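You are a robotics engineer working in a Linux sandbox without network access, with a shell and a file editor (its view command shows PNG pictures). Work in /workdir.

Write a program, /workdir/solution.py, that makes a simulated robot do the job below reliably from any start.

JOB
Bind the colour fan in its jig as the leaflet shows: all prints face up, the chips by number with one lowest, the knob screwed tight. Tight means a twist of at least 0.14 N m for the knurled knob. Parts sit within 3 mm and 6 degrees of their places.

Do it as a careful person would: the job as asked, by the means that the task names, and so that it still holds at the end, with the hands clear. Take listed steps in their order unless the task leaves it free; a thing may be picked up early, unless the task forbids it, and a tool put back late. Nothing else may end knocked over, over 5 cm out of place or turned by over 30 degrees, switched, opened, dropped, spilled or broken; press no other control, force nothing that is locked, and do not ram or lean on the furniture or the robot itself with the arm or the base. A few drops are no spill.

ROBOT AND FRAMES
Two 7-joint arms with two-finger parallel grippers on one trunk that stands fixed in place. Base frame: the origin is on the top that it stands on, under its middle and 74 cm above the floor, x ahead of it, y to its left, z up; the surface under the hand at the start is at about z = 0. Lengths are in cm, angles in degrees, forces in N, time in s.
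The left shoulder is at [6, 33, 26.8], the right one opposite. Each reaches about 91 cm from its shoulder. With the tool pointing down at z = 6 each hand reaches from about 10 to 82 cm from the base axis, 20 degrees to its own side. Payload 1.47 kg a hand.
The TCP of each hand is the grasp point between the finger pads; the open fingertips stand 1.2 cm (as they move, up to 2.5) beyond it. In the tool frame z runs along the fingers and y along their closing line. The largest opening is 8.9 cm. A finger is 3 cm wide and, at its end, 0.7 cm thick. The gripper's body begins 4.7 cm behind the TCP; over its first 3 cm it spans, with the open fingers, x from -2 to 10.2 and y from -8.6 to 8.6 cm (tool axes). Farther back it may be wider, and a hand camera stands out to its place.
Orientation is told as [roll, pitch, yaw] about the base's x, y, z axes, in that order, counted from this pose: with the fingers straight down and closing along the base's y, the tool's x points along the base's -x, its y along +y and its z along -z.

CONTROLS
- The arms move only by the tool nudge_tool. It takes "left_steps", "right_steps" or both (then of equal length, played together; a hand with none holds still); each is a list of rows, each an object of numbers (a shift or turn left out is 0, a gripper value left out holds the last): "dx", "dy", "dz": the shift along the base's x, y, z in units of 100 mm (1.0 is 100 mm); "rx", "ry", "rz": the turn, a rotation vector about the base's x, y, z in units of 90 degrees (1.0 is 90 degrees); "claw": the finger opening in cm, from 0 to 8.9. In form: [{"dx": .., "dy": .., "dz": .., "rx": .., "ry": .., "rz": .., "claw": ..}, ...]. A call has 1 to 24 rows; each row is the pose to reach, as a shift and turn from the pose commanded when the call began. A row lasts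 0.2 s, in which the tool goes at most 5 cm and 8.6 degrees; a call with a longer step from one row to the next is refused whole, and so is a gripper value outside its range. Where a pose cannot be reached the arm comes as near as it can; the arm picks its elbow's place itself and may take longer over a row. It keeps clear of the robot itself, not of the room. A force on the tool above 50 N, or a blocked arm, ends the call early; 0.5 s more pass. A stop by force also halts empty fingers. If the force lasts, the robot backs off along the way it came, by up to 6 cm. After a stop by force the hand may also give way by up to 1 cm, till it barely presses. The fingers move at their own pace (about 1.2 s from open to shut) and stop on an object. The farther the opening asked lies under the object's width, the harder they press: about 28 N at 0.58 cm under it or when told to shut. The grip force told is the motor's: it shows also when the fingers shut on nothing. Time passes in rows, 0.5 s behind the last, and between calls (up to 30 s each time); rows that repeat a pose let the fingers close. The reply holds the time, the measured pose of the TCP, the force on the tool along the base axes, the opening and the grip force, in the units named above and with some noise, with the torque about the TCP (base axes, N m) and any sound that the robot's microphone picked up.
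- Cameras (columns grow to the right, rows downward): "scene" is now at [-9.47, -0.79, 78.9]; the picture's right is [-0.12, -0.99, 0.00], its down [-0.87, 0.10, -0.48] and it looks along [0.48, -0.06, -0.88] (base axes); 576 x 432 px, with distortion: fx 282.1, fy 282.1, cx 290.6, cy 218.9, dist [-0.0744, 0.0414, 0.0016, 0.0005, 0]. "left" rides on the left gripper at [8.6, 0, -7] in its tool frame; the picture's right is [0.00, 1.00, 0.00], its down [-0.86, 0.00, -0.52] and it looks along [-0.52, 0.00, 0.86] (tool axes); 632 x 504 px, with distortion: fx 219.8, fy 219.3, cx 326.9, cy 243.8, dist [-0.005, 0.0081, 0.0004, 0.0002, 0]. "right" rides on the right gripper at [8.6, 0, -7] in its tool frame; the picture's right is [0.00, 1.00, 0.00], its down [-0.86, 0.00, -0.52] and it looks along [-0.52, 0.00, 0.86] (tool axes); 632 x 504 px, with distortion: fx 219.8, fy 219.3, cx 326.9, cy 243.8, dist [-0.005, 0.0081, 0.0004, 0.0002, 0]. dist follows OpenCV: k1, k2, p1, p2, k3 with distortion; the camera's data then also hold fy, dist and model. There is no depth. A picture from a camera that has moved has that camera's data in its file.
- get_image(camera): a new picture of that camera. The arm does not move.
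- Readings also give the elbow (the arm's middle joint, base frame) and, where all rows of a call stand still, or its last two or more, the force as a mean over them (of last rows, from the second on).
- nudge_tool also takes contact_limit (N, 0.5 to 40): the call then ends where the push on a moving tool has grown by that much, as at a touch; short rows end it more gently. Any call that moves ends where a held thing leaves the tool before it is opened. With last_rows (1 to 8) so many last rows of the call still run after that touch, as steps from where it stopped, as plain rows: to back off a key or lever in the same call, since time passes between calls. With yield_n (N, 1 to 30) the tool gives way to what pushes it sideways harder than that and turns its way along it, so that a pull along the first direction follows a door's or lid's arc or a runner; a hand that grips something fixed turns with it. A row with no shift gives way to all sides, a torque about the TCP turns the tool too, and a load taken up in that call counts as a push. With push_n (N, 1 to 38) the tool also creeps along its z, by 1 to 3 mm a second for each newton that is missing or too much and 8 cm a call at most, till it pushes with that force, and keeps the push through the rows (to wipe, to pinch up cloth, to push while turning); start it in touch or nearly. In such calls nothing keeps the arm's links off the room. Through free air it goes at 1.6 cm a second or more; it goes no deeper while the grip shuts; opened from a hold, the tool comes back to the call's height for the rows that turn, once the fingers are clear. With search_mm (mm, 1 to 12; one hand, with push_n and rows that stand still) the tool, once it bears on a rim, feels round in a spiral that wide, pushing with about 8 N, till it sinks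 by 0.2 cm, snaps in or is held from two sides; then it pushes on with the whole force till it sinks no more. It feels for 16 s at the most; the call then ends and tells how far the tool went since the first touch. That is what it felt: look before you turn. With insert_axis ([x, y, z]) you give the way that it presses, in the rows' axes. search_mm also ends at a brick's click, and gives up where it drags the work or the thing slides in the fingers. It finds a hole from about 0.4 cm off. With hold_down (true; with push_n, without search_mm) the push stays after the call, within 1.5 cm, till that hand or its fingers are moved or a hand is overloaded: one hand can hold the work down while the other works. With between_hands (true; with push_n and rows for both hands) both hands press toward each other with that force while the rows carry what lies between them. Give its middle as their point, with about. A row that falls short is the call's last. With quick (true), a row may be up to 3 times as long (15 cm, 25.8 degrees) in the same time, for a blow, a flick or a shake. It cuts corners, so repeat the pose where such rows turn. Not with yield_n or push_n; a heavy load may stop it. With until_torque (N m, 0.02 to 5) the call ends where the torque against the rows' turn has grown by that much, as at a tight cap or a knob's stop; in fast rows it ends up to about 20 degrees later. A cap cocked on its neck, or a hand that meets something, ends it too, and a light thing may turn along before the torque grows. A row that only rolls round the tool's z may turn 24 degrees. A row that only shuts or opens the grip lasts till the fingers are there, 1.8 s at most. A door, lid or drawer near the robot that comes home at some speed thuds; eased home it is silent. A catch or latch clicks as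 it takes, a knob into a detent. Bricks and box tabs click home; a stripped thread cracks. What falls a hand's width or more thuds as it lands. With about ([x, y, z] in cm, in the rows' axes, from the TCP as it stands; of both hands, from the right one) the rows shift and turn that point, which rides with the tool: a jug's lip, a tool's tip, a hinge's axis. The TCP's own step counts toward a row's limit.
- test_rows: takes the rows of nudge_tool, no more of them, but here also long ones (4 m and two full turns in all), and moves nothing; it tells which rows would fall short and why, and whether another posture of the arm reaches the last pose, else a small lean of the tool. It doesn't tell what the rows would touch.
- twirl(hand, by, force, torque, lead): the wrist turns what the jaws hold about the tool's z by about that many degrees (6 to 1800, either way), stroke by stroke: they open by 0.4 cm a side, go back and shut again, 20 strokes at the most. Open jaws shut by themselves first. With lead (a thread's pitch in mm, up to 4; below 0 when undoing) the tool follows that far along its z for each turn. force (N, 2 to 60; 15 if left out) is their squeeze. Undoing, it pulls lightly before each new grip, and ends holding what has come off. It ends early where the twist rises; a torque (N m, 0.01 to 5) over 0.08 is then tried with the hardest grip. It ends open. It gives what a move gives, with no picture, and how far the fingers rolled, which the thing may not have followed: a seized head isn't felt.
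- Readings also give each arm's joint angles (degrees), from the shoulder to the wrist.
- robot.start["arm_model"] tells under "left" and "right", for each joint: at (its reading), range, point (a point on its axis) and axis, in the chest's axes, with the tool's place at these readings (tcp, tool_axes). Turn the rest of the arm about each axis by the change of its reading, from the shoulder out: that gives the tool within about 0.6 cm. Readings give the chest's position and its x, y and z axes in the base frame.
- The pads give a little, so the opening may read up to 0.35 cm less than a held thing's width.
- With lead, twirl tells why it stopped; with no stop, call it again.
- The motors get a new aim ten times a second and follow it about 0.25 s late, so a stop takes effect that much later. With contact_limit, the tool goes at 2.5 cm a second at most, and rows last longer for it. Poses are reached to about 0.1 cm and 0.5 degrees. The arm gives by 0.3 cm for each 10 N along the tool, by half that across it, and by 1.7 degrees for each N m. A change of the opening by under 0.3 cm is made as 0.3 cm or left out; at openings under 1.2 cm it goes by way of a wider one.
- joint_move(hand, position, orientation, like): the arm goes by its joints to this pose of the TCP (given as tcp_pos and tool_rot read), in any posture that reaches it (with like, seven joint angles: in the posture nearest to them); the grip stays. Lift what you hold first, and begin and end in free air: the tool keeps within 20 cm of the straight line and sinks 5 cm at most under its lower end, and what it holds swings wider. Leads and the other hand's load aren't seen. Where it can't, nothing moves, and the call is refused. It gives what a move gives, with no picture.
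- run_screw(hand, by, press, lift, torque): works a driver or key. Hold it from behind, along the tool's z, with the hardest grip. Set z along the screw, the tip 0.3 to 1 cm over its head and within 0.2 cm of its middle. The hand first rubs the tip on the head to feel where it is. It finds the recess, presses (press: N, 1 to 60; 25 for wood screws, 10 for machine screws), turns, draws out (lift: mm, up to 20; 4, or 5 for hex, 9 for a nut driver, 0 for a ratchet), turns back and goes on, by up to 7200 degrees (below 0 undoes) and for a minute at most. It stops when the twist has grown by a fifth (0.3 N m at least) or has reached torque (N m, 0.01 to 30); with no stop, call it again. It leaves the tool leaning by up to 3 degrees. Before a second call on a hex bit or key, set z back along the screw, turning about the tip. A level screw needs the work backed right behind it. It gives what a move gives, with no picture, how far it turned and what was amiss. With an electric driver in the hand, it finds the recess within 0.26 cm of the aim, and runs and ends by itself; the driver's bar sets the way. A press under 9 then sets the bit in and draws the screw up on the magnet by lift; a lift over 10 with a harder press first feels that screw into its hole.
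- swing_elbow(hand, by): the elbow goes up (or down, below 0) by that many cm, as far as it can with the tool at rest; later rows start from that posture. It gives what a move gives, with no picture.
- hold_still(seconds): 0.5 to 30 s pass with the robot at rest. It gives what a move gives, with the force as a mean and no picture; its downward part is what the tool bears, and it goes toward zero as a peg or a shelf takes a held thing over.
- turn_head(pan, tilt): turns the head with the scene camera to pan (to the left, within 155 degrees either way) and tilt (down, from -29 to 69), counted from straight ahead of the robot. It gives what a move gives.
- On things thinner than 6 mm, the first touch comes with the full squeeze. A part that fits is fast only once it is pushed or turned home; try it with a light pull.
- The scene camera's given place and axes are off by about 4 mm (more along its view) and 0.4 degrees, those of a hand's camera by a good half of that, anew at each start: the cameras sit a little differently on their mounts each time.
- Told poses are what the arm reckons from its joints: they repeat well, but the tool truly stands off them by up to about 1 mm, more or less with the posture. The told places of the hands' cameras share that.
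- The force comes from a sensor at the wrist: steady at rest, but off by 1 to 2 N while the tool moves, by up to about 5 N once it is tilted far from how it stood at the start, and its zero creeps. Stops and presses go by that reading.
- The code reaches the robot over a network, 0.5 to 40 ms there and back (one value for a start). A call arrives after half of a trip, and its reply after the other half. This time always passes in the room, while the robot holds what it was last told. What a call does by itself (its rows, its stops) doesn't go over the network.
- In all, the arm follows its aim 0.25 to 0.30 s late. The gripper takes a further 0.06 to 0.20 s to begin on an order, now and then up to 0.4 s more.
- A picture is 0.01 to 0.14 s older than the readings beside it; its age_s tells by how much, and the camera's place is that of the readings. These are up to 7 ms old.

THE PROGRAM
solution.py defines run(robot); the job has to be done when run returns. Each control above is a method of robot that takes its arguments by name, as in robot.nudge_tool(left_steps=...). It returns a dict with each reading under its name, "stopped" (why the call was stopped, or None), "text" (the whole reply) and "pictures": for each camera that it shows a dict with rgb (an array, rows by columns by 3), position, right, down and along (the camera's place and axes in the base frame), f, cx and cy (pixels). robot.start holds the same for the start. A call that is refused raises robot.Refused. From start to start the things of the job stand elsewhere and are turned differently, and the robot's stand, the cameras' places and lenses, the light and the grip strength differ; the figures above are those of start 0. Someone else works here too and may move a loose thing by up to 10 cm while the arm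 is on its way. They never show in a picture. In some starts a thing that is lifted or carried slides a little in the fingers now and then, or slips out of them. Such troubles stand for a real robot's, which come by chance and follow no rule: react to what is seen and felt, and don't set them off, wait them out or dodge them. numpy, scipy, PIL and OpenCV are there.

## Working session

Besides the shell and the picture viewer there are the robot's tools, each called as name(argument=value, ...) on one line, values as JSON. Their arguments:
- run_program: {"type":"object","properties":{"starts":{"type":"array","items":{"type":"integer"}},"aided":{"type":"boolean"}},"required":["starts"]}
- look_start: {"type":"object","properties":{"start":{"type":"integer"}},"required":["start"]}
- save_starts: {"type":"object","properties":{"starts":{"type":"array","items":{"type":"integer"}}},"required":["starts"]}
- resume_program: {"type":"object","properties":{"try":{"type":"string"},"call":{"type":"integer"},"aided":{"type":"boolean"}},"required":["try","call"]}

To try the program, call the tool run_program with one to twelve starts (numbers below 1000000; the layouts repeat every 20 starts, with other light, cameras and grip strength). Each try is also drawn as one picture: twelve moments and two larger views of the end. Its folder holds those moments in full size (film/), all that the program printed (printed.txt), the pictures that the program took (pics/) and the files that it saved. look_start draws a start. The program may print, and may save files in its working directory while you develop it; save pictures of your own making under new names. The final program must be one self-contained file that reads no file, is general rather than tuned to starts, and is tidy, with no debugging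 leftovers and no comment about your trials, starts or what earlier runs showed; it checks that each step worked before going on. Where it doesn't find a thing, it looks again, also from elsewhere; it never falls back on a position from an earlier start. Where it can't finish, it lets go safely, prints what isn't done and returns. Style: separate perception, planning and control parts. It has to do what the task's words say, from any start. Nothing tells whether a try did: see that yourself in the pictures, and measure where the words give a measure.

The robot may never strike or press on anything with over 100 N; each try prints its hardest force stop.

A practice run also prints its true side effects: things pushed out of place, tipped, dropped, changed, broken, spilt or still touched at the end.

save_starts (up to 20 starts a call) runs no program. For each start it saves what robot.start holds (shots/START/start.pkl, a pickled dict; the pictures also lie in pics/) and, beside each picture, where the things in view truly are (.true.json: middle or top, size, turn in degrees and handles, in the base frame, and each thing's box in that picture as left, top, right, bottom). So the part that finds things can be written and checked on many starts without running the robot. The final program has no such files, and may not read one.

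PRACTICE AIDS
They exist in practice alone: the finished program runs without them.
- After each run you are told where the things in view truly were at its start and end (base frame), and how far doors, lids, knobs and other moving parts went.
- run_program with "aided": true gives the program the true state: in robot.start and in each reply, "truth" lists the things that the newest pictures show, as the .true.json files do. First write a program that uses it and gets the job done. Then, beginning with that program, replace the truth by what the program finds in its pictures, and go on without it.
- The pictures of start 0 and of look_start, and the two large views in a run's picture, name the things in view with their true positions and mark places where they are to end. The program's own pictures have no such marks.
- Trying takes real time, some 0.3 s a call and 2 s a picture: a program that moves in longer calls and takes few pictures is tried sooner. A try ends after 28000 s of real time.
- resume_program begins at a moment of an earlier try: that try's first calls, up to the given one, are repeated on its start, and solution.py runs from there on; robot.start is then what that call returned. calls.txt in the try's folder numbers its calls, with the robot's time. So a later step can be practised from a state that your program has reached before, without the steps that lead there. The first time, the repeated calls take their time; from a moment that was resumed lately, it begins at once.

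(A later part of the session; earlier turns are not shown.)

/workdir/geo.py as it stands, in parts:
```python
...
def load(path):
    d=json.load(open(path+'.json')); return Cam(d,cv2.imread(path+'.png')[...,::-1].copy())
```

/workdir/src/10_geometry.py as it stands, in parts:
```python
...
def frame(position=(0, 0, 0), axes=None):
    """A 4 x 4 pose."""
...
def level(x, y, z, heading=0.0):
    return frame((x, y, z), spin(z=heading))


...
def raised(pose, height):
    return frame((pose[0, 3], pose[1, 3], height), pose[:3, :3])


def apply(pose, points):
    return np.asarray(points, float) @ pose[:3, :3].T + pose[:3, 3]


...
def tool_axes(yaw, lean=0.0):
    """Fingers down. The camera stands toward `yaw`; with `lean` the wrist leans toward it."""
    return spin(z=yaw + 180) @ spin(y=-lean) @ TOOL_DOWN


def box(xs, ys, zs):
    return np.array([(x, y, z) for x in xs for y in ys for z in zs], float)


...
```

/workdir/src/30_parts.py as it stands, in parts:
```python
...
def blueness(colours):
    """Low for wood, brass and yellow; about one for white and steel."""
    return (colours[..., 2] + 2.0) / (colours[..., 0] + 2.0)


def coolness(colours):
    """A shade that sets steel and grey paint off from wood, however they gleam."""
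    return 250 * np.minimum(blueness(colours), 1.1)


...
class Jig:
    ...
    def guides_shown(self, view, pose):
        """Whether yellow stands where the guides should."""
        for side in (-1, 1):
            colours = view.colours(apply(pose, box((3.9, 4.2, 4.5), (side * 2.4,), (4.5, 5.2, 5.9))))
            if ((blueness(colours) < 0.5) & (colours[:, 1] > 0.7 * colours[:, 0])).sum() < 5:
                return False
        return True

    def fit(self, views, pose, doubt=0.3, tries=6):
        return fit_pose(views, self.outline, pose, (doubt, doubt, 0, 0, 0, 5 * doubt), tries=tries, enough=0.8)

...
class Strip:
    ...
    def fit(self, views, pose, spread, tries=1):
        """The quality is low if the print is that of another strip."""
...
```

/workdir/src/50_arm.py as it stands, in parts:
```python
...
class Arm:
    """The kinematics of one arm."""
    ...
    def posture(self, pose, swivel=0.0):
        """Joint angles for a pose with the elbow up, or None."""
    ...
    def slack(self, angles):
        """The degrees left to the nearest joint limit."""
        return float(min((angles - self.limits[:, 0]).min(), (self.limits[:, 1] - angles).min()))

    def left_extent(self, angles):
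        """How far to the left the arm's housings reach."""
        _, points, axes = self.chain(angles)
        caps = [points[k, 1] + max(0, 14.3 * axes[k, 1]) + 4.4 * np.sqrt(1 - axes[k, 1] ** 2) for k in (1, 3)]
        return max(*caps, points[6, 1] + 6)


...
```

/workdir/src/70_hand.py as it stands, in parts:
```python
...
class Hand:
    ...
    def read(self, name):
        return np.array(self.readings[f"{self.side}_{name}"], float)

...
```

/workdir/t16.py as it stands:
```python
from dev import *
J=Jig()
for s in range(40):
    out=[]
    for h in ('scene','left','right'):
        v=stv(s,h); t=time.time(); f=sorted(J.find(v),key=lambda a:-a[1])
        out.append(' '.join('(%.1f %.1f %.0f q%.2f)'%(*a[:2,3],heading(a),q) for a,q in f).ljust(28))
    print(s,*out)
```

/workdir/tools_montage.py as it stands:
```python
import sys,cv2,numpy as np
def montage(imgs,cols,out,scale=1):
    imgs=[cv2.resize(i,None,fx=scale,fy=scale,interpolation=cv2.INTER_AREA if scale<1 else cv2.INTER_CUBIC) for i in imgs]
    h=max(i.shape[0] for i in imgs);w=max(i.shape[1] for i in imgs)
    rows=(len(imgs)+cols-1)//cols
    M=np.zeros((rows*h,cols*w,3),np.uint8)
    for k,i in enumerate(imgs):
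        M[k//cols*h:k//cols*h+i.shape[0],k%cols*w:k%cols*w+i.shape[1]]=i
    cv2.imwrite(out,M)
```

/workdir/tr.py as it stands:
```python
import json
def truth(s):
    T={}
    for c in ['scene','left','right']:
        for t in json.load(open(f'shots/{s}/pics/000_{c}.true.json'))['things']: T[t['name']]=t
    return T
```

View /workdir/v/a.png

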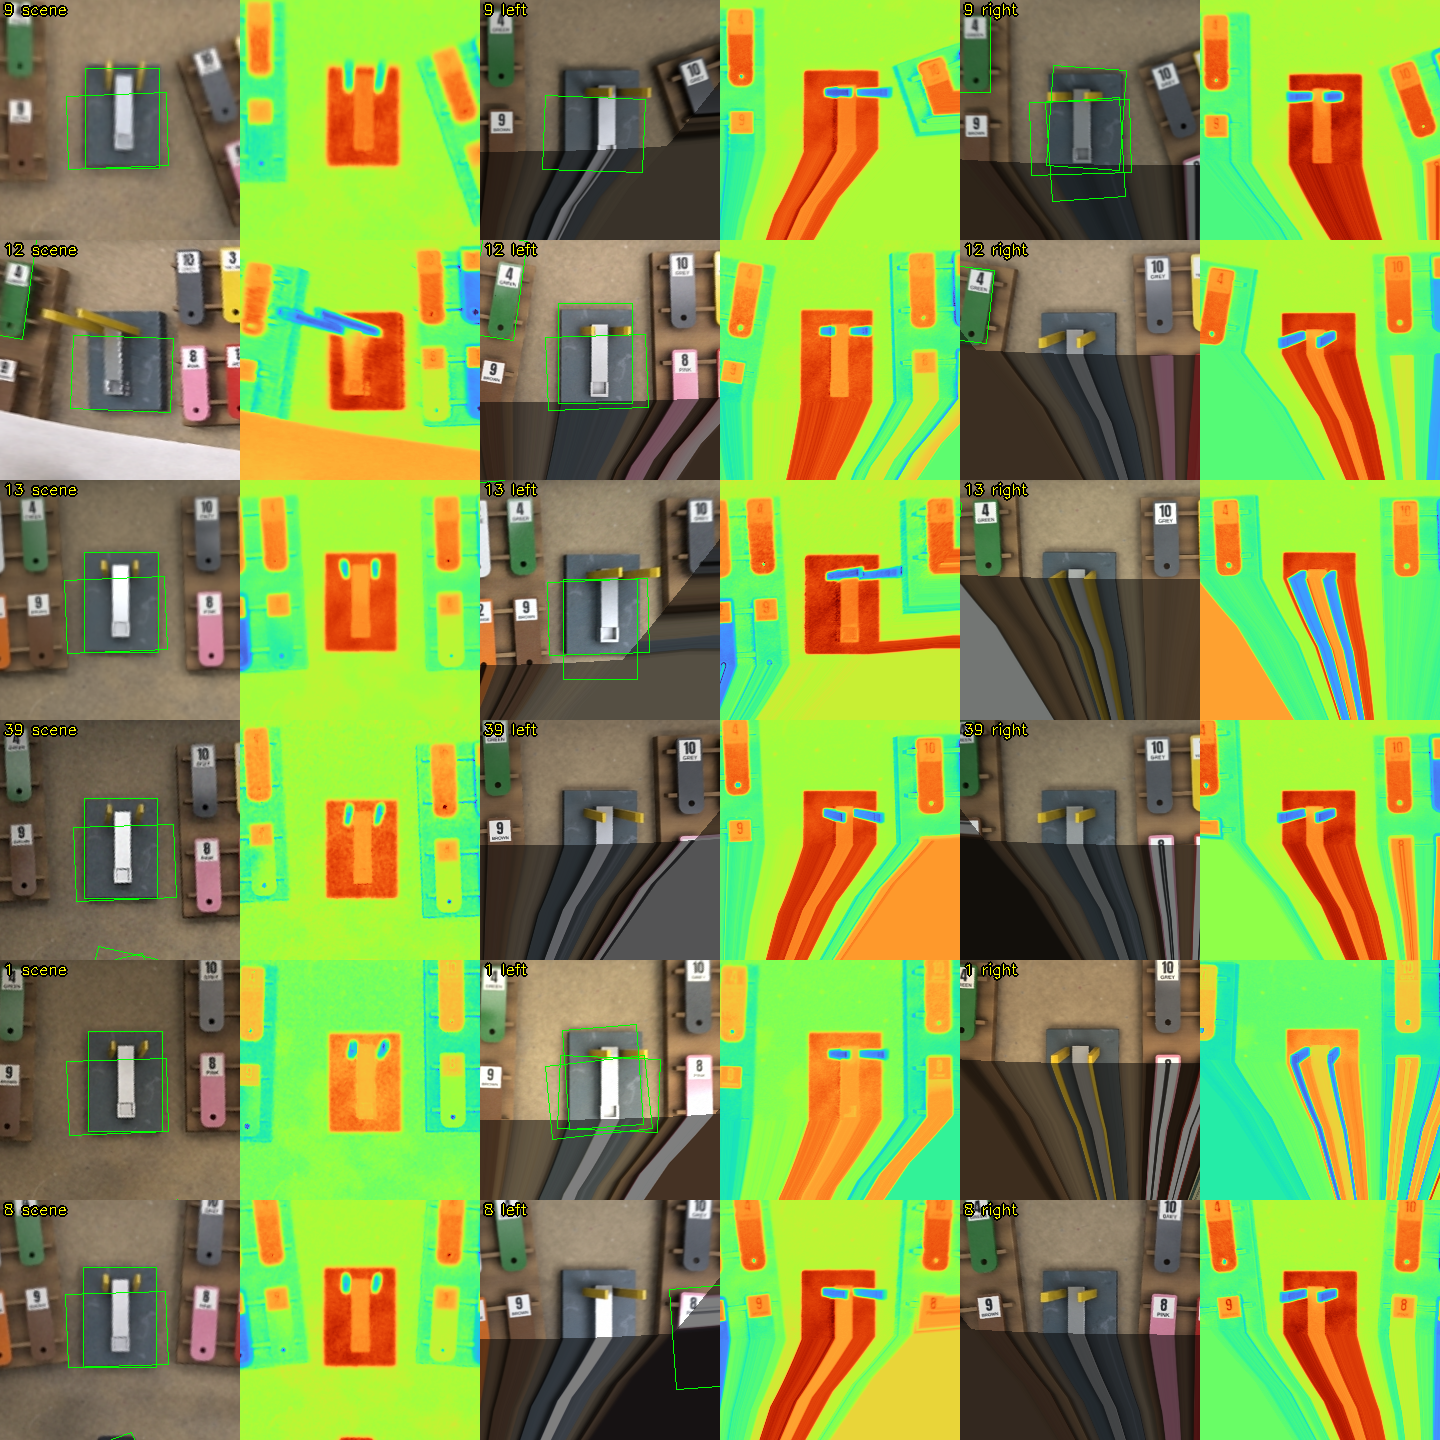

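```bash
cd /workdir && python3 - <<'E'
s=open('src/30_parts.py').read()
a=s.index('        for side in (-1, 1):\n            colours = view.colours(apply(pose, box((3.9'); b=s.index('    def fit(self, views, pose, doubt')
s=s[:a]+'''        for side in (-1, 1):
            colours = view.colours(apply(pose, box((3.7, 4.2, 4.7), side * np.array([1.8, 2.3, 2.8]), (4, 5, 6))))
            if ((blueness(colours) < 0.62) & (colours[:, 1] > 0.75 * colours[:, 0])).sum() < 4:
                return False
        return True

'''+s[b:]
s=s.replace('''    return 250 * np.minimum(blueness(colours), 1.1)''','''    return 250 * np.clip(blueness(colours), 0.55, 1.1)''')
open('src/30_parts.py','w').write(s)
E
python3 t16.py; cat expD.py expE.py; cut -c1-260 runs/012_start0/log.txt | head -40
```

```text
0 (31.4 -6.7 0 q0.93)          (30.6 -5.9 -0 q0.78)         (30.8 -6.2 -0 q0.96)        
1 (25.8 3.7 1 q0.96)           (26.4 3.7 0 q0.85)                                       
2 (25.2 -6.4 -0 q0.97)         (25.7 -6.2 0 q0.89)                                      
3 (32.4 4.9 -0 q0.96)          (30.8 4.0 -0 q0.71)          (30.6 4.2 0 q0.95) (28.6 5.5 90 q0.54)
4 (31.7 -6.0 0 q0.92)          (31.4 -6.3 -0 q0.87)         (31.2 -6.4 -0 q0.80) (38.8 11.3 -180 q0.50)
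5 (30.4 -2.0 0 q0.89)          (31.8 -0.5 0 q0.79)          (31.4 -1.2 -0 q0.91)        
6 (26.3 -1.3 -0 q0.89)         (26.3 -0.8 -0 q0.68)         (25.9 -1.0 -0 q0.96)        
7 (30.1 3.5 0 q0.97)           (31.0 4.0 -0 q0.87)          (31.6 4.0 -1 q0.93)         
8 (26.6 -1.0 0 q0.98)          (26.6 -0.8 -0 q0.86)         (28.4 0.3 91 q0.57)         
9 (31.8 -6.2 0 q0.92)          (31.6 -6.0 -0 q0.88)         (31.2 -6.3 -0 q0.93) (42.9 13.3 -179 q0.43)
10 (25.4 -1.3 0 q0.95)          (26.7 -0.9 0 q0.88)                                      
11 (31.4 4.9 0 q0.96)                                        (30.6 4.2 -0 q0.91) (42.0 21.8 -178 q0.54) (28.6 5.7 90 q0.45)
12 (25.9 -6.9 0 q0.93) (24.3 -6.0 87 q0.63) (26.8 -5.7 -0 q0.92)                                     
13 (30.8 8.9 1 q0.80)           (30.5 8.6 -0 q0.97)                                      
14 (25.5 4.5 -1 q0.81)                                       (26.1 4.0 0 q0.96) (36.4 29.7 -14 q0.55) (37.1 29.5 167 q0.52)
15 (26.6 -1.4 -0 q0.91)         (26.2 -0.5 -0 q0.81)         (26.6 -1.1 -0 q0.88) (35.9 17.6 -93 q0.51) (37.6 16.1 -180 q0.50)
16 (25.9 -1.1 -0 q0.96)                                      (29.5 0.1 89 q0.49)         
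17 (30.9 -1.0 1 q0.85)          (30.6 -0.8 -0 q0.74) (28.8 -1.2 -90 q0.45) (30.8 -0.7 -0 q0.96) (28.4 0.2 90 q0.43)
18 (25.8 9.6 -0 q0.87)          (25.5 10.5 0 q0.73)                                      
19 (25.6 -1.5 0 q0.86)                                       (25.6 -0.9 0 q0.99) (40.1 19.2 -177 q0.64)
20 (31.5 -6.5 -0 q0.92) (29.9 -8.5 90 q0.62) (30.9 -6.1 0 q0.96)          (31.1 -5.7 -0 q0.92)        
21 (26.6 5.0 -0 q0.94)          (26.3 4.2 0 q0.87)                                       
22 (26.2 -5.0 0 q0.98)          (36.1 25.3 177 q0.39) (36.1 25.3 -3 q0.38) (26.1 -5.7 -0 q0.98) (22.5 -5.7 180 q0.49) (24.2 -4.4 90 q0.45)
23                              (31.1 4.2 0 q0.92)           (31.0 3.9 -0 q0.99) (32.9 5.5 91 q0.46) (40.7 23.7 -99 q0.39)
24 (31.0 -4.9 -0 q0.88)         (30.6 -5.7 0 q0.93)          (31.1 -6.0 0 q0.97) (28.7 -4.1 90 q0.61)
25 (31.2 -1.5 1 q0.95)          (31.1 -0.7 0 q0.83)          (31.6 -1.5 -0 q0.87)        
26 (25.5 -0.8 0 q1.00)          (26.1 -0.9 0 q0.80)          (26.0 -0.5 -1 q0.73) (38.8 26.4 178 q0.50)
27 (30.9 4.6 0 q0.94) (4.0 2.5 78 q0.28) (30.8 3.7 -0 q0.72)          (31.8 3.4 -0 q0.85)         
28 (25.0 -0.4 1 q0.92)          (28.0 -2.2 -94 q0.64)                                    
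29 (30.3 -5.1 -0 q0.95) (28.4 -3.3 89 q0.62) (30.9 -5.6 -0 q0.84)         (31.4 -6.2 -1 q0.89)        
30 (26.6 -0.8 -0 q0.97)         (26.1 -1.2 -0 q0.80)         (26.1 -1.2 0 q0.84) (36.7 24.8 174 q0.49)
31 (31.2 4.2 -0 q0.88)          (31.8 4.3 -0 q0.88)          (30.8 3.7 -0 q0.91)         
32                              (25.7 -6.4 0 q0.92)          (26.4 -6.3 0 q0.85)         
33 (30.9 9.2 -0 q0.96)          (30.9 9.0 -0 q0.91)          (31.5 9.0 -0 q0.88)         
34 (26.8 4.5 -0 q1.00)          (25.8 3.9 -0 q0.97)          (26.0 3.9 0 q0.98) (36.9 29.4 167 q0.53) (36.8 29.4 -13 q0.49)
35 (25.0 -0.1 -0 q0.92)         (26.4 -0.6 -1 q0.88) (27.9 1.4 -90 q0.65) (37.5 14.9 0 q0.42) (26.0 -1.3 -0 q0.88) (37.6 21.9 179 q0.57)
36 (26.2 -1.0 1 q0.92)          (26.2 -1.1 0 q0.84)                                      
37 (31.5 -0.6 0 q0.96)          (30.7 -0.5 -0 q0.69)         (30.6 -0.8 0 q0.94)         
38 (27.1 9.2 0 q0.97)                                        (85.1 -14.1 96 q0.29)       
39 (24.3 -1.2 0 q0.79)                                                                   
def run(robot):
    L,R=resumed(robot,0); h=R
    def tell():
        r=robot.get_image(camera='right')
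        log([ (t['name'],t['centre'],t['yaw'],t.get('foot_top_z'),t['size'],t['tilt']) for t in r.get('truth',[]) if t['name'] in('knurled knob','binding post','nylon washer')])
    tell()
    for k in range(8):
        r=h.call('twirl',hand='right',by=360,torque=0.2,lead=1.2,force=15)
        log({k:v for k,v in r.items() if not k.startswith(('left','right','chest','head','text','truth'))})
        tell(); h.look()
        if k==0: log(r['text'])
    h.move(raised(h.pose,13)); tell(); h.look()
def run(robot):
    L,R=resumed(robot,0); h=R
    p=h.pose; p=frame((26.72,-6.04,p[2,3]),tool_axes(20)); h.move(p)
    h.set_opening(0)
    for k in range(45):
        r=h.call('nudge_tool',right_steps=[dict(rz=-3/90)]*3)
        if 'crack' in r['text']: log(r['text']); break
    h.set_opening(3.6); h.move(raised(h.pose,13)); h.look()
start keys ['stopped', 'text', 'clock', 'left_tcp_pos', 'left_tool_rot', 'left_force', 'left_wrist_torque', 'left_finger_gap', 'left_finger_force', 'left_joint angles', 'left_elbow', 'right_tcp_pos', 'right_tool_rot', 'right_force', 'right_wrist_torque', 'righ
  #1 r hold_ {'seconds': 0.5} t 402.1 26.78 -6.0 9.29 | 0.3 0.2 59.9 F -0.7 0.6 3.2 Tz 0.03 gap 2.38 16.4 q -1 -18 55 153 23 40 155   
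[('binding post', [26.7, -6.0, 4.2], -95.0, [1.5, 7.0], [1.6, 1.6, 5.5], 1), ('nylon washer', [26.7, -6.0, 5.7], -89.0, [5.5, 5.9], [2.2, 2.2, 0.4], 0)]
  #2 r twirl {'by': 360, 'torque': 0.2, 'lead': 1.2, 'force': 15} t 429.1 26.72 -6.02 9.14 | 0.7 -0.1 60.0 F 0.1 -0.2 -0.2 Tz 0.0 gap 3.55 0.0 q -4 -19 58 153 27 41 152   fingers rolled: 360.0 strokes: 3
{'stopped': None, 'clock': 429.1, 'fingers rolled': 360.0, 'strokes': 3, 'pictures': {}}
[('binding post', [26.7, -6.0, 4.2], -94.0, [1.5, 7.0], [1.6, 1.6, 5.5], 0), ('nylon washer', [26.7, -6.0, 5.7], -89.0, [5.5, 5.9], [2.2, 2.2, 0.4], 0)]
  #3 look right v001 
clock: 429.1
left_tcp_pos: [33.04, 19.99, 14.03]
left_tool_rot: [-0.2, -0.1, -180.0]
left_force: [-0.2, 0.2, -0.3]
left_mean force: [-0.14, 0.13, -0.32]
left_wrist_torque: [-0.04, -0.04, 0.0]
left_finger_gap: 4.99
left_finger_force: 0.0
left_joint angles: [24.9, -26.7, 1.0, 157.7, 0.4, 49.1, 25.6]
left_elbow: [-1.69, 36.51, 55.31]
right_tcp_pos: [26.72, -6.02, 9.14]
right_tool_rot: [0.7, -0.1, 60.0]
right_force: [0.1, -0.2, -0.2]
right_mean force: [-0.02, -0.02, -0.13]
right_wrist_torque: [0.03, 0.01, 0.0]
right_finger_gap: 3.55
right_finger_force: 0.0
right_joint angles: [-4.0, -19.4, 58.5, 152.8, 26.8, 40.8, 152.1]
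right_elbow: [-0.79, -28.01, 55.41]
chest position: [0.01, 0.0, 26.8]
chest axes: [[1.0, 0.0, 0.0], [0.0, 1.0, 0.0], [0.0, 0.0, 1.0]]
head pan, tilt: [-6.8, 61.3]
fingers rolled: 360.0
strokes: 3
  #4 r twirl {'by': 360, 'torque': 0.2, 'lead': 1.2, 'force': 15} t 456.6 26.81 -5.96 9.08 | 0.8 0.3 59.5 F -0.1 -0.3 -0.4 Tz -0.01 gap 3.55 0.1 q -3 -18 57 152 25 40 154   fingers rolled: 360.0 strokes: 3
{'stopped': None, 'clock': 456.6, 'fingers rolled': 360.0, 'strokes': 3, 'pictures': {}}
[('binding post', [26.7, -6.0, 4.2], -94.0, [1.5, 7.0], [1.6, 1.6, 5.5], 0), ('nylon washer', [26.7, -6.0, 5.7], -88.0, [5.5, 5.9], [2.2, 2.2, 0.4], 0)]
  #5 look right v002 
  #6 r twirl {'by': 360, 'torque': 0.2, 'lead': 1.2, 'force': 15} t 484.5 26.85 -6.04 8.96 | 0.5 0.2 59.7 F -0.1 -0.5 -0.4 Tz 0.0 gap 3.59 0.0 q -3 -18 58 153 25 40 154   fingers rolled: 360.0 strokes: 3
{'stopped': None, 'clock': 484.5, 'fingers rolled': 360.0, 'strokes': 3, 'pictures': {}}
[('binding post', [26.7, -6.0, 4.2], -94.0, [1.5, 7.0], [1.6, 1.6, 5.5], 0), ('nylon washer', [26.7, -6.0, 5.7], -88.0, [5.5, 5.9], [2.2, 2.2, 0.4], 0)]
  #7 look right v003 
  #8 r twirl {'by': 360, 'torque': 0.2, 'lead': 1.2, 'force': 15} t 512.1 26.78 -5.95 8.85 | 1.0 0.0 59.6 F -0.3 -0.2 -0.3 Tz 0.0 gap 3.59 0.0 q -3 -18 58 153 25 40 154   fingers rolled: 360.0 strokes: 3
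```

```bash
cd /workdir && cat > t18.py <<'E'
from dev import *
JY={0:-6,1:4.3,2:-6,3:4,4:-6,5:-1,6:-1,7:4,8:-1,9:-6,10:-1,11:4,12:-6,13:9,14:4,15:-1,16:-1,17:-1,18:9,19:-1}
for s in range(20):
    d=pickle.load(open(f'shots/{s}/start.pkl','rb')); chest=frame(d['chest position'],np.array(d['chest axes']).T)
    A=Arm(d['arm_model']['left'],chest); T=truth(s); out=[]
    for n in ('back cover','teal chip','silver chip'):
        if n not in T: continue
        t=T[n]; C=level(*t['centre'][:2],2.24,t['yaw']+90); best=None
        for lean in (0,12,20,28):
            for sw in (0,):
                ax=tool_axes(0,lean); G=frame(np.array([0.5,0,-0.4+1.5*np.sin(np.radians(lean))])-2.47*ax[:,2],ax)
                qs=[A.posture(raised(C@G,z),sw) for z in (4.3,13)]
                if all(q is not None and A.slack(q)>6 for q in qs) and best is None: best=(lean,sw,round(max(A.left_extent(q) for q in qs)-JY[s]))
        out.append((n[:4],np.round(t['centre'][:2]).tolist(),round(t['yaw']+90),best))
    print(s,JY[s],out)
E
python3 t18.py
```

```text
0 -6 [('back', [40.0, 28.0], 3, (0, 0, 54)), ('teal', [26.0, 28.0], 3, (12, 0, 56)), ('silv', [26.0, 21.0], 3, (0, 0, 61))]
1 4.3 [('back', [38.0, 41.0], -2, (0, 0, 45)), ('teal', [24.0, 41.0], -2, (12, 0, 44)), ('silv', [24.0, 35.0], -2, (12, 0, 43))]
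2 -6 [('back', [34.0, 28.0], -3, (0, 0, 55)), ('teal', [20.0, 29.0], -3, (20, 0, 56)), ('silv', [20.0, 23.0], -3, (20, 0, 59))]
3 4 [('back', [39.0, 38.0], 4, (0, 0, 44)), ('teal', [24.0, 37.0], 4, (12, 0, 44)), ('silv', [25.0, 30.0], 4, (12, 0, 45))]
4 -6 [('back', [37.0, 28.0], 0, (0, 0, 55)), ('teal', [22.0, 27.0], 0, (20, 0, 56)), ('silv', [22.0, 21.0], 0, (12, 0, 60))]
5 -1 [('back', [38.0, 34.0], 9, (0, 0, 49)), ('teal', [24.0, 32.0], 9, (12, 0, 48)), ('silv', [25.0, 26.0], 9, (12, 0, 52))]
6 -1 [('back', [36.0, 34.0], -1, (0, 0, 49)), ('teal', [22.0, 35.0], -1, (20, 0, 49)), ('silv', [22.0, 28.0], -1, (20, 0, 51))]
7 4 [('back', [41.0, 39.0], 8, (0, 0, 45)), ('teal', [27.0, 37.0], 8, (12, 0, 44)), ('silv', [28.0, 30.0], 8, (12, 0, 44))]
8 -1 [('back', [36.0, 32.0], 7, (0, 0, 49)), ('teal', [22.0, 31.0], 7, (20, 0, 49)), ('silv', [23.0, 24.0], 7, (12, 0, 54))]
9 -6 [('back', [41.0, 29.0], 1, (0, 0, 54)), ('teal', [27.0, 29.0], 1, (12, 0, 56)), ('silv', [27.0, 22.0], 1, (0, 0, 61))]
10 -1 [('back', [36.0, 34.0], -3, (0, 0, 48)), ('teal', [22.0, 35.0], -3, (20, 0, 49)), ('silv', [21.0, 28.0], -3, (20, 0, 52))]
11 4 [('back', [39.0, 37.0], 2, (0, 0, 44)), ('teal', [25.0, 36.0], 2, (12, 0, 44)), ('silv', [25.0, 30.0], 2, (12, 0, 45))]
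12 -6 [('back', [38.0, 28.0], -9, (0, 0, 55)), ('teal', [24.0, 30.0], -9, (12, 0, 57)), ('silv', [23.0, 23.0], -9, (12, 0, 60))]
13 9 [('back', [40.0, 42.0], 3, (0, 0, 40)), ('teal', [25.0, 41.0], 3, (12, 0, 39)), ('silv', [26.0, 34.0], 3, (12, 0, 39))]
14 4 [('back', [38.0, 39.0], -12, (0, 0, 44)), ('teal', [24.0, 42.0], -12, (12, 0, 44)), ('silv', [22.0, 35.0], -12, (20, 0, 43))]
15 -1 [('back', [36.0, 32.0], 0, (0, 0, 49)), ('teal', [21.0, 32.0], 0, (20, 0, 49)), ('silv', [21.0, 25.0], 0, (20, 0, 53))]
16 -1 [('back', [34.0, 32.0], 4, (0, 0, 49)), ('teal', [20.0, 31.0], 4, (20, 0, 49)), ('silv', [20.0, 24.0], 4, (20, 0, 53))]
17 -1 [('back', [37.0, 32.0], 5, (0, 0, 49)), ('teal', [23.0, 31.0], 5, (20, 0, 49)), ('silv', [24.0, 24.0], 5, (12, 0, 54))]
18 9 [('back', [36.0, 43.0], -11, (0, 0, 40)), ('teal', [22.0, 46.0], -11, (12, 0, 42)), ('silv', [21.0, 40.0], -11, (20, 0, 39))]
19 -1 [('back', [37.0, 34.0], 3, (0, 0, 49)), ('teal', [23.0, 34.0], 3, (20, 0, 48)), ('silv', [23.0, 27.0], 3, (12, 0, 53))]
```

```bash
cd /workdir && cat > t19.py <<'E'
from dev import *
d=pickle.load(open(f'shots/0/start.pkl','rb')); chest=frame(d['chest position'],np.array(d['chest axes']).T)
A=Arm(d['arm_model']['left'],chest)
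for xy,lean in (((26,21),0),((26,21),12),((20,23),20),((20,29),20),((20,16),12),((20,9),0),((27,8),0),((40,28),0),((41,8),0),((31,-6),0),((26,-6),0),((26,-6),20),((33,26),0)):
    for z in (4.3,14):
        out=[]
        for sw in (-40,-25,-12,0,12,25,40):
            q=A.posture(frame((*xy,z),tool_axes(0,lean)),sw)
            out.append('  --  ' if q is None else '%2.0f/%3.0f'%(A.left_extent(q),A.slack(q)))
        print(xy,lean,z,*out,sep='  ')
E
python3 t19.py; grep -E "=====|joint" runs/010_start0/log.txt | cut -c1-170 | head -40
```

```text
(26, 21)  0  4.3  58/  6  55/  5  53/  5  51/  5  49/  5  48/  5  47/  6
(26, 21)  0  14  67/ 14  63/ 13  60/ 12  56/ 12  53/ 12  48/ 13  48/ 14
(26, 21)  12  4.3  54/ 14  52/ 14  50/ 14  49/ 14  48/ 14  48/ 15  48/ 15
(26, 21)  12  14  63/ 21  59/ 21  56/ 21  53/ 21  50/ 21  47/ 21  48/ 22
(20, 23)  20  4.3  58/  8  55/  8  53/  8  51/  8  48/  9  48/  9  48/ 10
(20, 23)  20  14  66/ 16  62/ 16  58/ 16  54/ 16  50/ 16  47/ 17  48/ 18
(20, 29)  20  4.3  59/  6  55/  5  52/  5  50/  5  47/  5  48/  6  48/  6
(20, 29)  20  14  66/ 15  61/ 14  56/ 13  51/ 13  47/ 14  48/ 14  48/ 15
(20, 16)  12  4.3  56/ 10  53/ 10  51/ 10  50/ 10  48/ 10  48/ 11  48/ 11
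(20, 16)  12  14  64/ 17  61/ 17  59/ 17  56/ 17  53/ 17  50/ 18  47/ 19
(20, 9)  0  4.3  49/ 14  47/ 14  46/ 13  45/ 13  46/ 13  47/ 14  48/ 14
(20, 9)  0  14  58/ 21  56/ 20  55/ 20  54/ 19  52/ 20  50/ 20  48/ 21
(27, 8)  0  4.3  45/ 23  44/ 23  44/ 23  46/ 23  47/ 23  48/ 23  48/ 23
(27, 8)  0  14  54/ 29  53/ 28  51/ 28  50/ 28  48/ 28  48/ 28  48/ 29
(40, 28)  0  4.3  48/ 26  47/ 26  48/ 26  48/ 26  48/ 26  48/ 26  48/ 26
(40, 28)  0  14  56/ 32  52/ 31  50/ 31  48/ 31  48/ 31  48/ 31  47/ 32
(41, 8)  0  4.3  41/ 44  44/ 44  46/ 44  47/ 44  48/ 44  48/ 44  48/ 44
(41, 8)  0  14  45/ 48  44/ 48  46/ 48  47/ 48  48/ 48  48/ 48  48/ 48
(31, -6)  0  4.3  37/ 52  39/ 51  42/ 51  44/ 51  46/ 51  47/ 51  48/ 52
(31, -6)  0  14  37/ 55  39/ 55  42/ 55  44/ 55  46/ 55  47/ 55  48/ 55
(26, -6)  0  4.3  37/ 46  38/ 46  41/ 46  43/ 46  45/ 46  47/ 46  48/ 46
(26, -6)  0  14  38/ 50  38/ 50  41/ 50  43/ 50  45/ 50  47/ 50  48/ 50
(26, -6)  20  4.3  37/ 58  40/ 57  43/ 57  45/ 57  46/ 56  47/ 56  48/ 56
(26, -6)  20  14  37/ 61  40/ 60  43/ 60  45/ 60  46/ 60  48/ 60  48/ 60
(33, 26)  0  4.3  53/ 14  51/ 14  50/ 14  48/ 14  48/ 14  48/ 14  48/ 14
(33, 26)  0  14  62/ 21  58/ 20  54/ 20  51/ 20  48/ 20  48/ 20  48/ 21
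start keys ['stopped', 'text', 'clock', 'left_tcp_pos', 'left_tool_rot', 'left_force', 'left_wrist_torque', 'left_finger_gap', 'left_finger_force', 'left_joint angles', '
  #2 r joint  t 81.1 32.98 -32.09 13.98 | -0.2 0.0 180.0 F -0.1 0.2 -0.2 Tz 0.0 gap 2.5 0.1 q 2 -34 0 163 0 52 2   
===== back cover left 0
  #4 l joint  t 84.2 40.68 28.43 9.98 | 0.0 -0.1 -177.0 F -0.1 -0.1 -0.3 Tz 0.0 gap 4.99 0.0 q 8 -10 0 152 0 39 10   
  #20 l joint  t 102.8 32.98 20.0 14.02 | 0.1 -0.1 179.8 F -0.1 -0.1 -0.2 Tz 0.0 gap 4.99 0.1 q 25 -27 1 158 1 49 25   
===== red chip right 12
  #22 r joint  t 105.4 29.7 -25.7 9.98 | 0.1 -11.8 -178.1 F 0.8 -0.6 -0.4 Tz -0.02 gap 4.95 0.1 q 15 -23 0 160 3 54 11   
  #38 r joint  t 122.1 32.96 -32.06 13.97 | -0.2 -0.1 179.7 F -0.1 0.1 -0.5 Tz 0.0 gap 4.99 0.1 q 2 -34 0 163 0 52 2   
===== orange chip left 0
  #40 l joint  t 124.2 27.19 14.52 10.04 | -0.1 -0.1 -176.9 F -0.1 -0.1 0.1 Tz 0.01 gap 4.99 0.0 q 42 -25 -1 164 -1 41 45   
  #56 l joint  t 141.3 33.0 20.01 13.98 | 0.0 -0.1 -179.8 F -0.1 -0.2 -0.2 Tz 0.0 gap 4.99 0.0 q 25 -27 1 158 1 49 25   
===== yellow chip right 0
  #58 r joint  t 144.5 43.3 -25.25 9.99 | 0.1 0.1 -178.1 F -0.3 -0.1 -0.1 Tz 0.0 gap 4.99 0.1 q 10 -4 2 146 0 39 10   
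  #74 r joint  t 162.2 33.03 -32.09 14.0 | -0.1 0.2 -179.8 F -0.2 0.0 -0.1 Tz 0.0 gap 4.99 0.0 q 2 -34 0 163 0 51 2   
===== green chip left 0
  #76 l joint  t 165.4 41.81 8.83 10.02 | -0.1 0.0 -177.0 F -0.1 0.0 0.0 Tz 0.0 gap 4.99 0.0 q 27 4 7 135 -1 41 38   
===== teal chip left 12
  #93 l joint  t 184.3 27.01 27.81 9.99 | 0.2 -12.2 -177.0 F 0.0 -0.3 0.3 Tz -0.01 gap 4.99 0.1 q 11 -30 0 166 4 56 12   
  #109 l joint  t 202.3 32.99 19.92 14.03 | 0.1 0.0 -179.9 F 0.0 -0.1 0.1 Tz 0.0 gap 4.99 0.1 q 25 -27 1 158 1 49 26   
===== blue chip right 12
  #111 r joint  t 204.4 30.23 -38.98 10.02 | -0.3 -11.9 -177.9 F 0.2 0.0 -0.7 Tz 0.02 gap 4.99 0.1 q -11 -22 0 160 -3 54 -12   
  #127 r joint  t 221.3 33.01 -32.09 14.02 | 0.0 -0.1 179.9 F -0.5 0.2 -0.4 Tz 0.01 gap 4.99 0.0 q 2 -34 0 163 0 52 2   
===== purple chip left 0
  #129 l joint  t 224.2 41.04 21.86 9.99 | 0.0 -0.2 -177.3 F -0.1 -0.3 -0.2 Tz 0.0 gap 4.99 0.0 q 21 -7 -3 148 0 39 21   
  #145 l joint  t 240.9 33.0 20.02 13.97 | 0.2 0.0 179.9 F 0.1 0.1 0.0 Tz 0.0 gap 4.99 0.0 q 25 -27 1 158 1 49 25   
===== pink chip right 0
  #147 r joint  t 243.3 28.96 -19.19 10.01 | 0.2 0.0 -178.1 F 0.0 -0.1 0.0 Tz 0.02 gap 4.99 0.0 q 31 -28 1 167 0 42 29   
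  #163 r joint  t 259.0 32.95 -32.06 14.04 | 0.0 0.3 179.9 F -0.4 0.1 -0.2 Tz 0.01 gap 4.99 0.0 q 2 -35 0 163 0 51 2   
===== brown chip left 0
  #165 l joint  t 261.3 27.56 7.9 9.98 | 0.0 0.0 -177.1 F 0.2 0.2 -0.3 Tz -0.01 gap 4.99 0.1 q 47 -14 2 155 1 39 52   
  #181 l joint  t 276.8 32.97 19.99 14.0 | -0.1 -0.1 179.8 F -0.1 0.0 -0.2 Tz -0.01 gap 4.99 0.1 q 25 -27 1 158 0 49 25   
===== grey chip right 0
  #183 r joint  t 280.0 43.03 -18.69 9.97 | -0.1 0.3 -178.1 F -0.3 -0.2 0.0 Tz 0.01 gap 4.99 0.0 q 20 -2 1 143 0 39 19   
  #199 r joint  t 296.3 32.94 -32.05 14.04 | -0.1 0.0 -179.8 F -0.6 0.0 -0.1 Tz -0.01 gap 4.99 0.0 q 2 -34 0 163 0 52 2   
===== silver chip left 12
  #201 l joint  t 298.2 27.4 21.12 10.04 | 0.0 -12.0 -176.9 F 0.1 0.1 0.0 Tz 0.01 gap 4.99 0.0 q 26 -24 -1 162 6 53 24   
===== white chip left 0
  #218 l joint  t 315.4 41.37 15.31 9.99 | -0.1 0.1 -177.1 F -0.1 0.0 -0.3 Tz -0.01 gap 4.99 0.0 q 24 -2 2 143 0 39 30   
  #234 l joint  t 331.5 33.02 19.99 14.02 | -0.1 0.0 -179.9 F -0.1 0.0 -0.2 Tz 0.0 gap 4.99 0.1 q 25 -27 1 158 0 49 26   
===== title cover right 12
```

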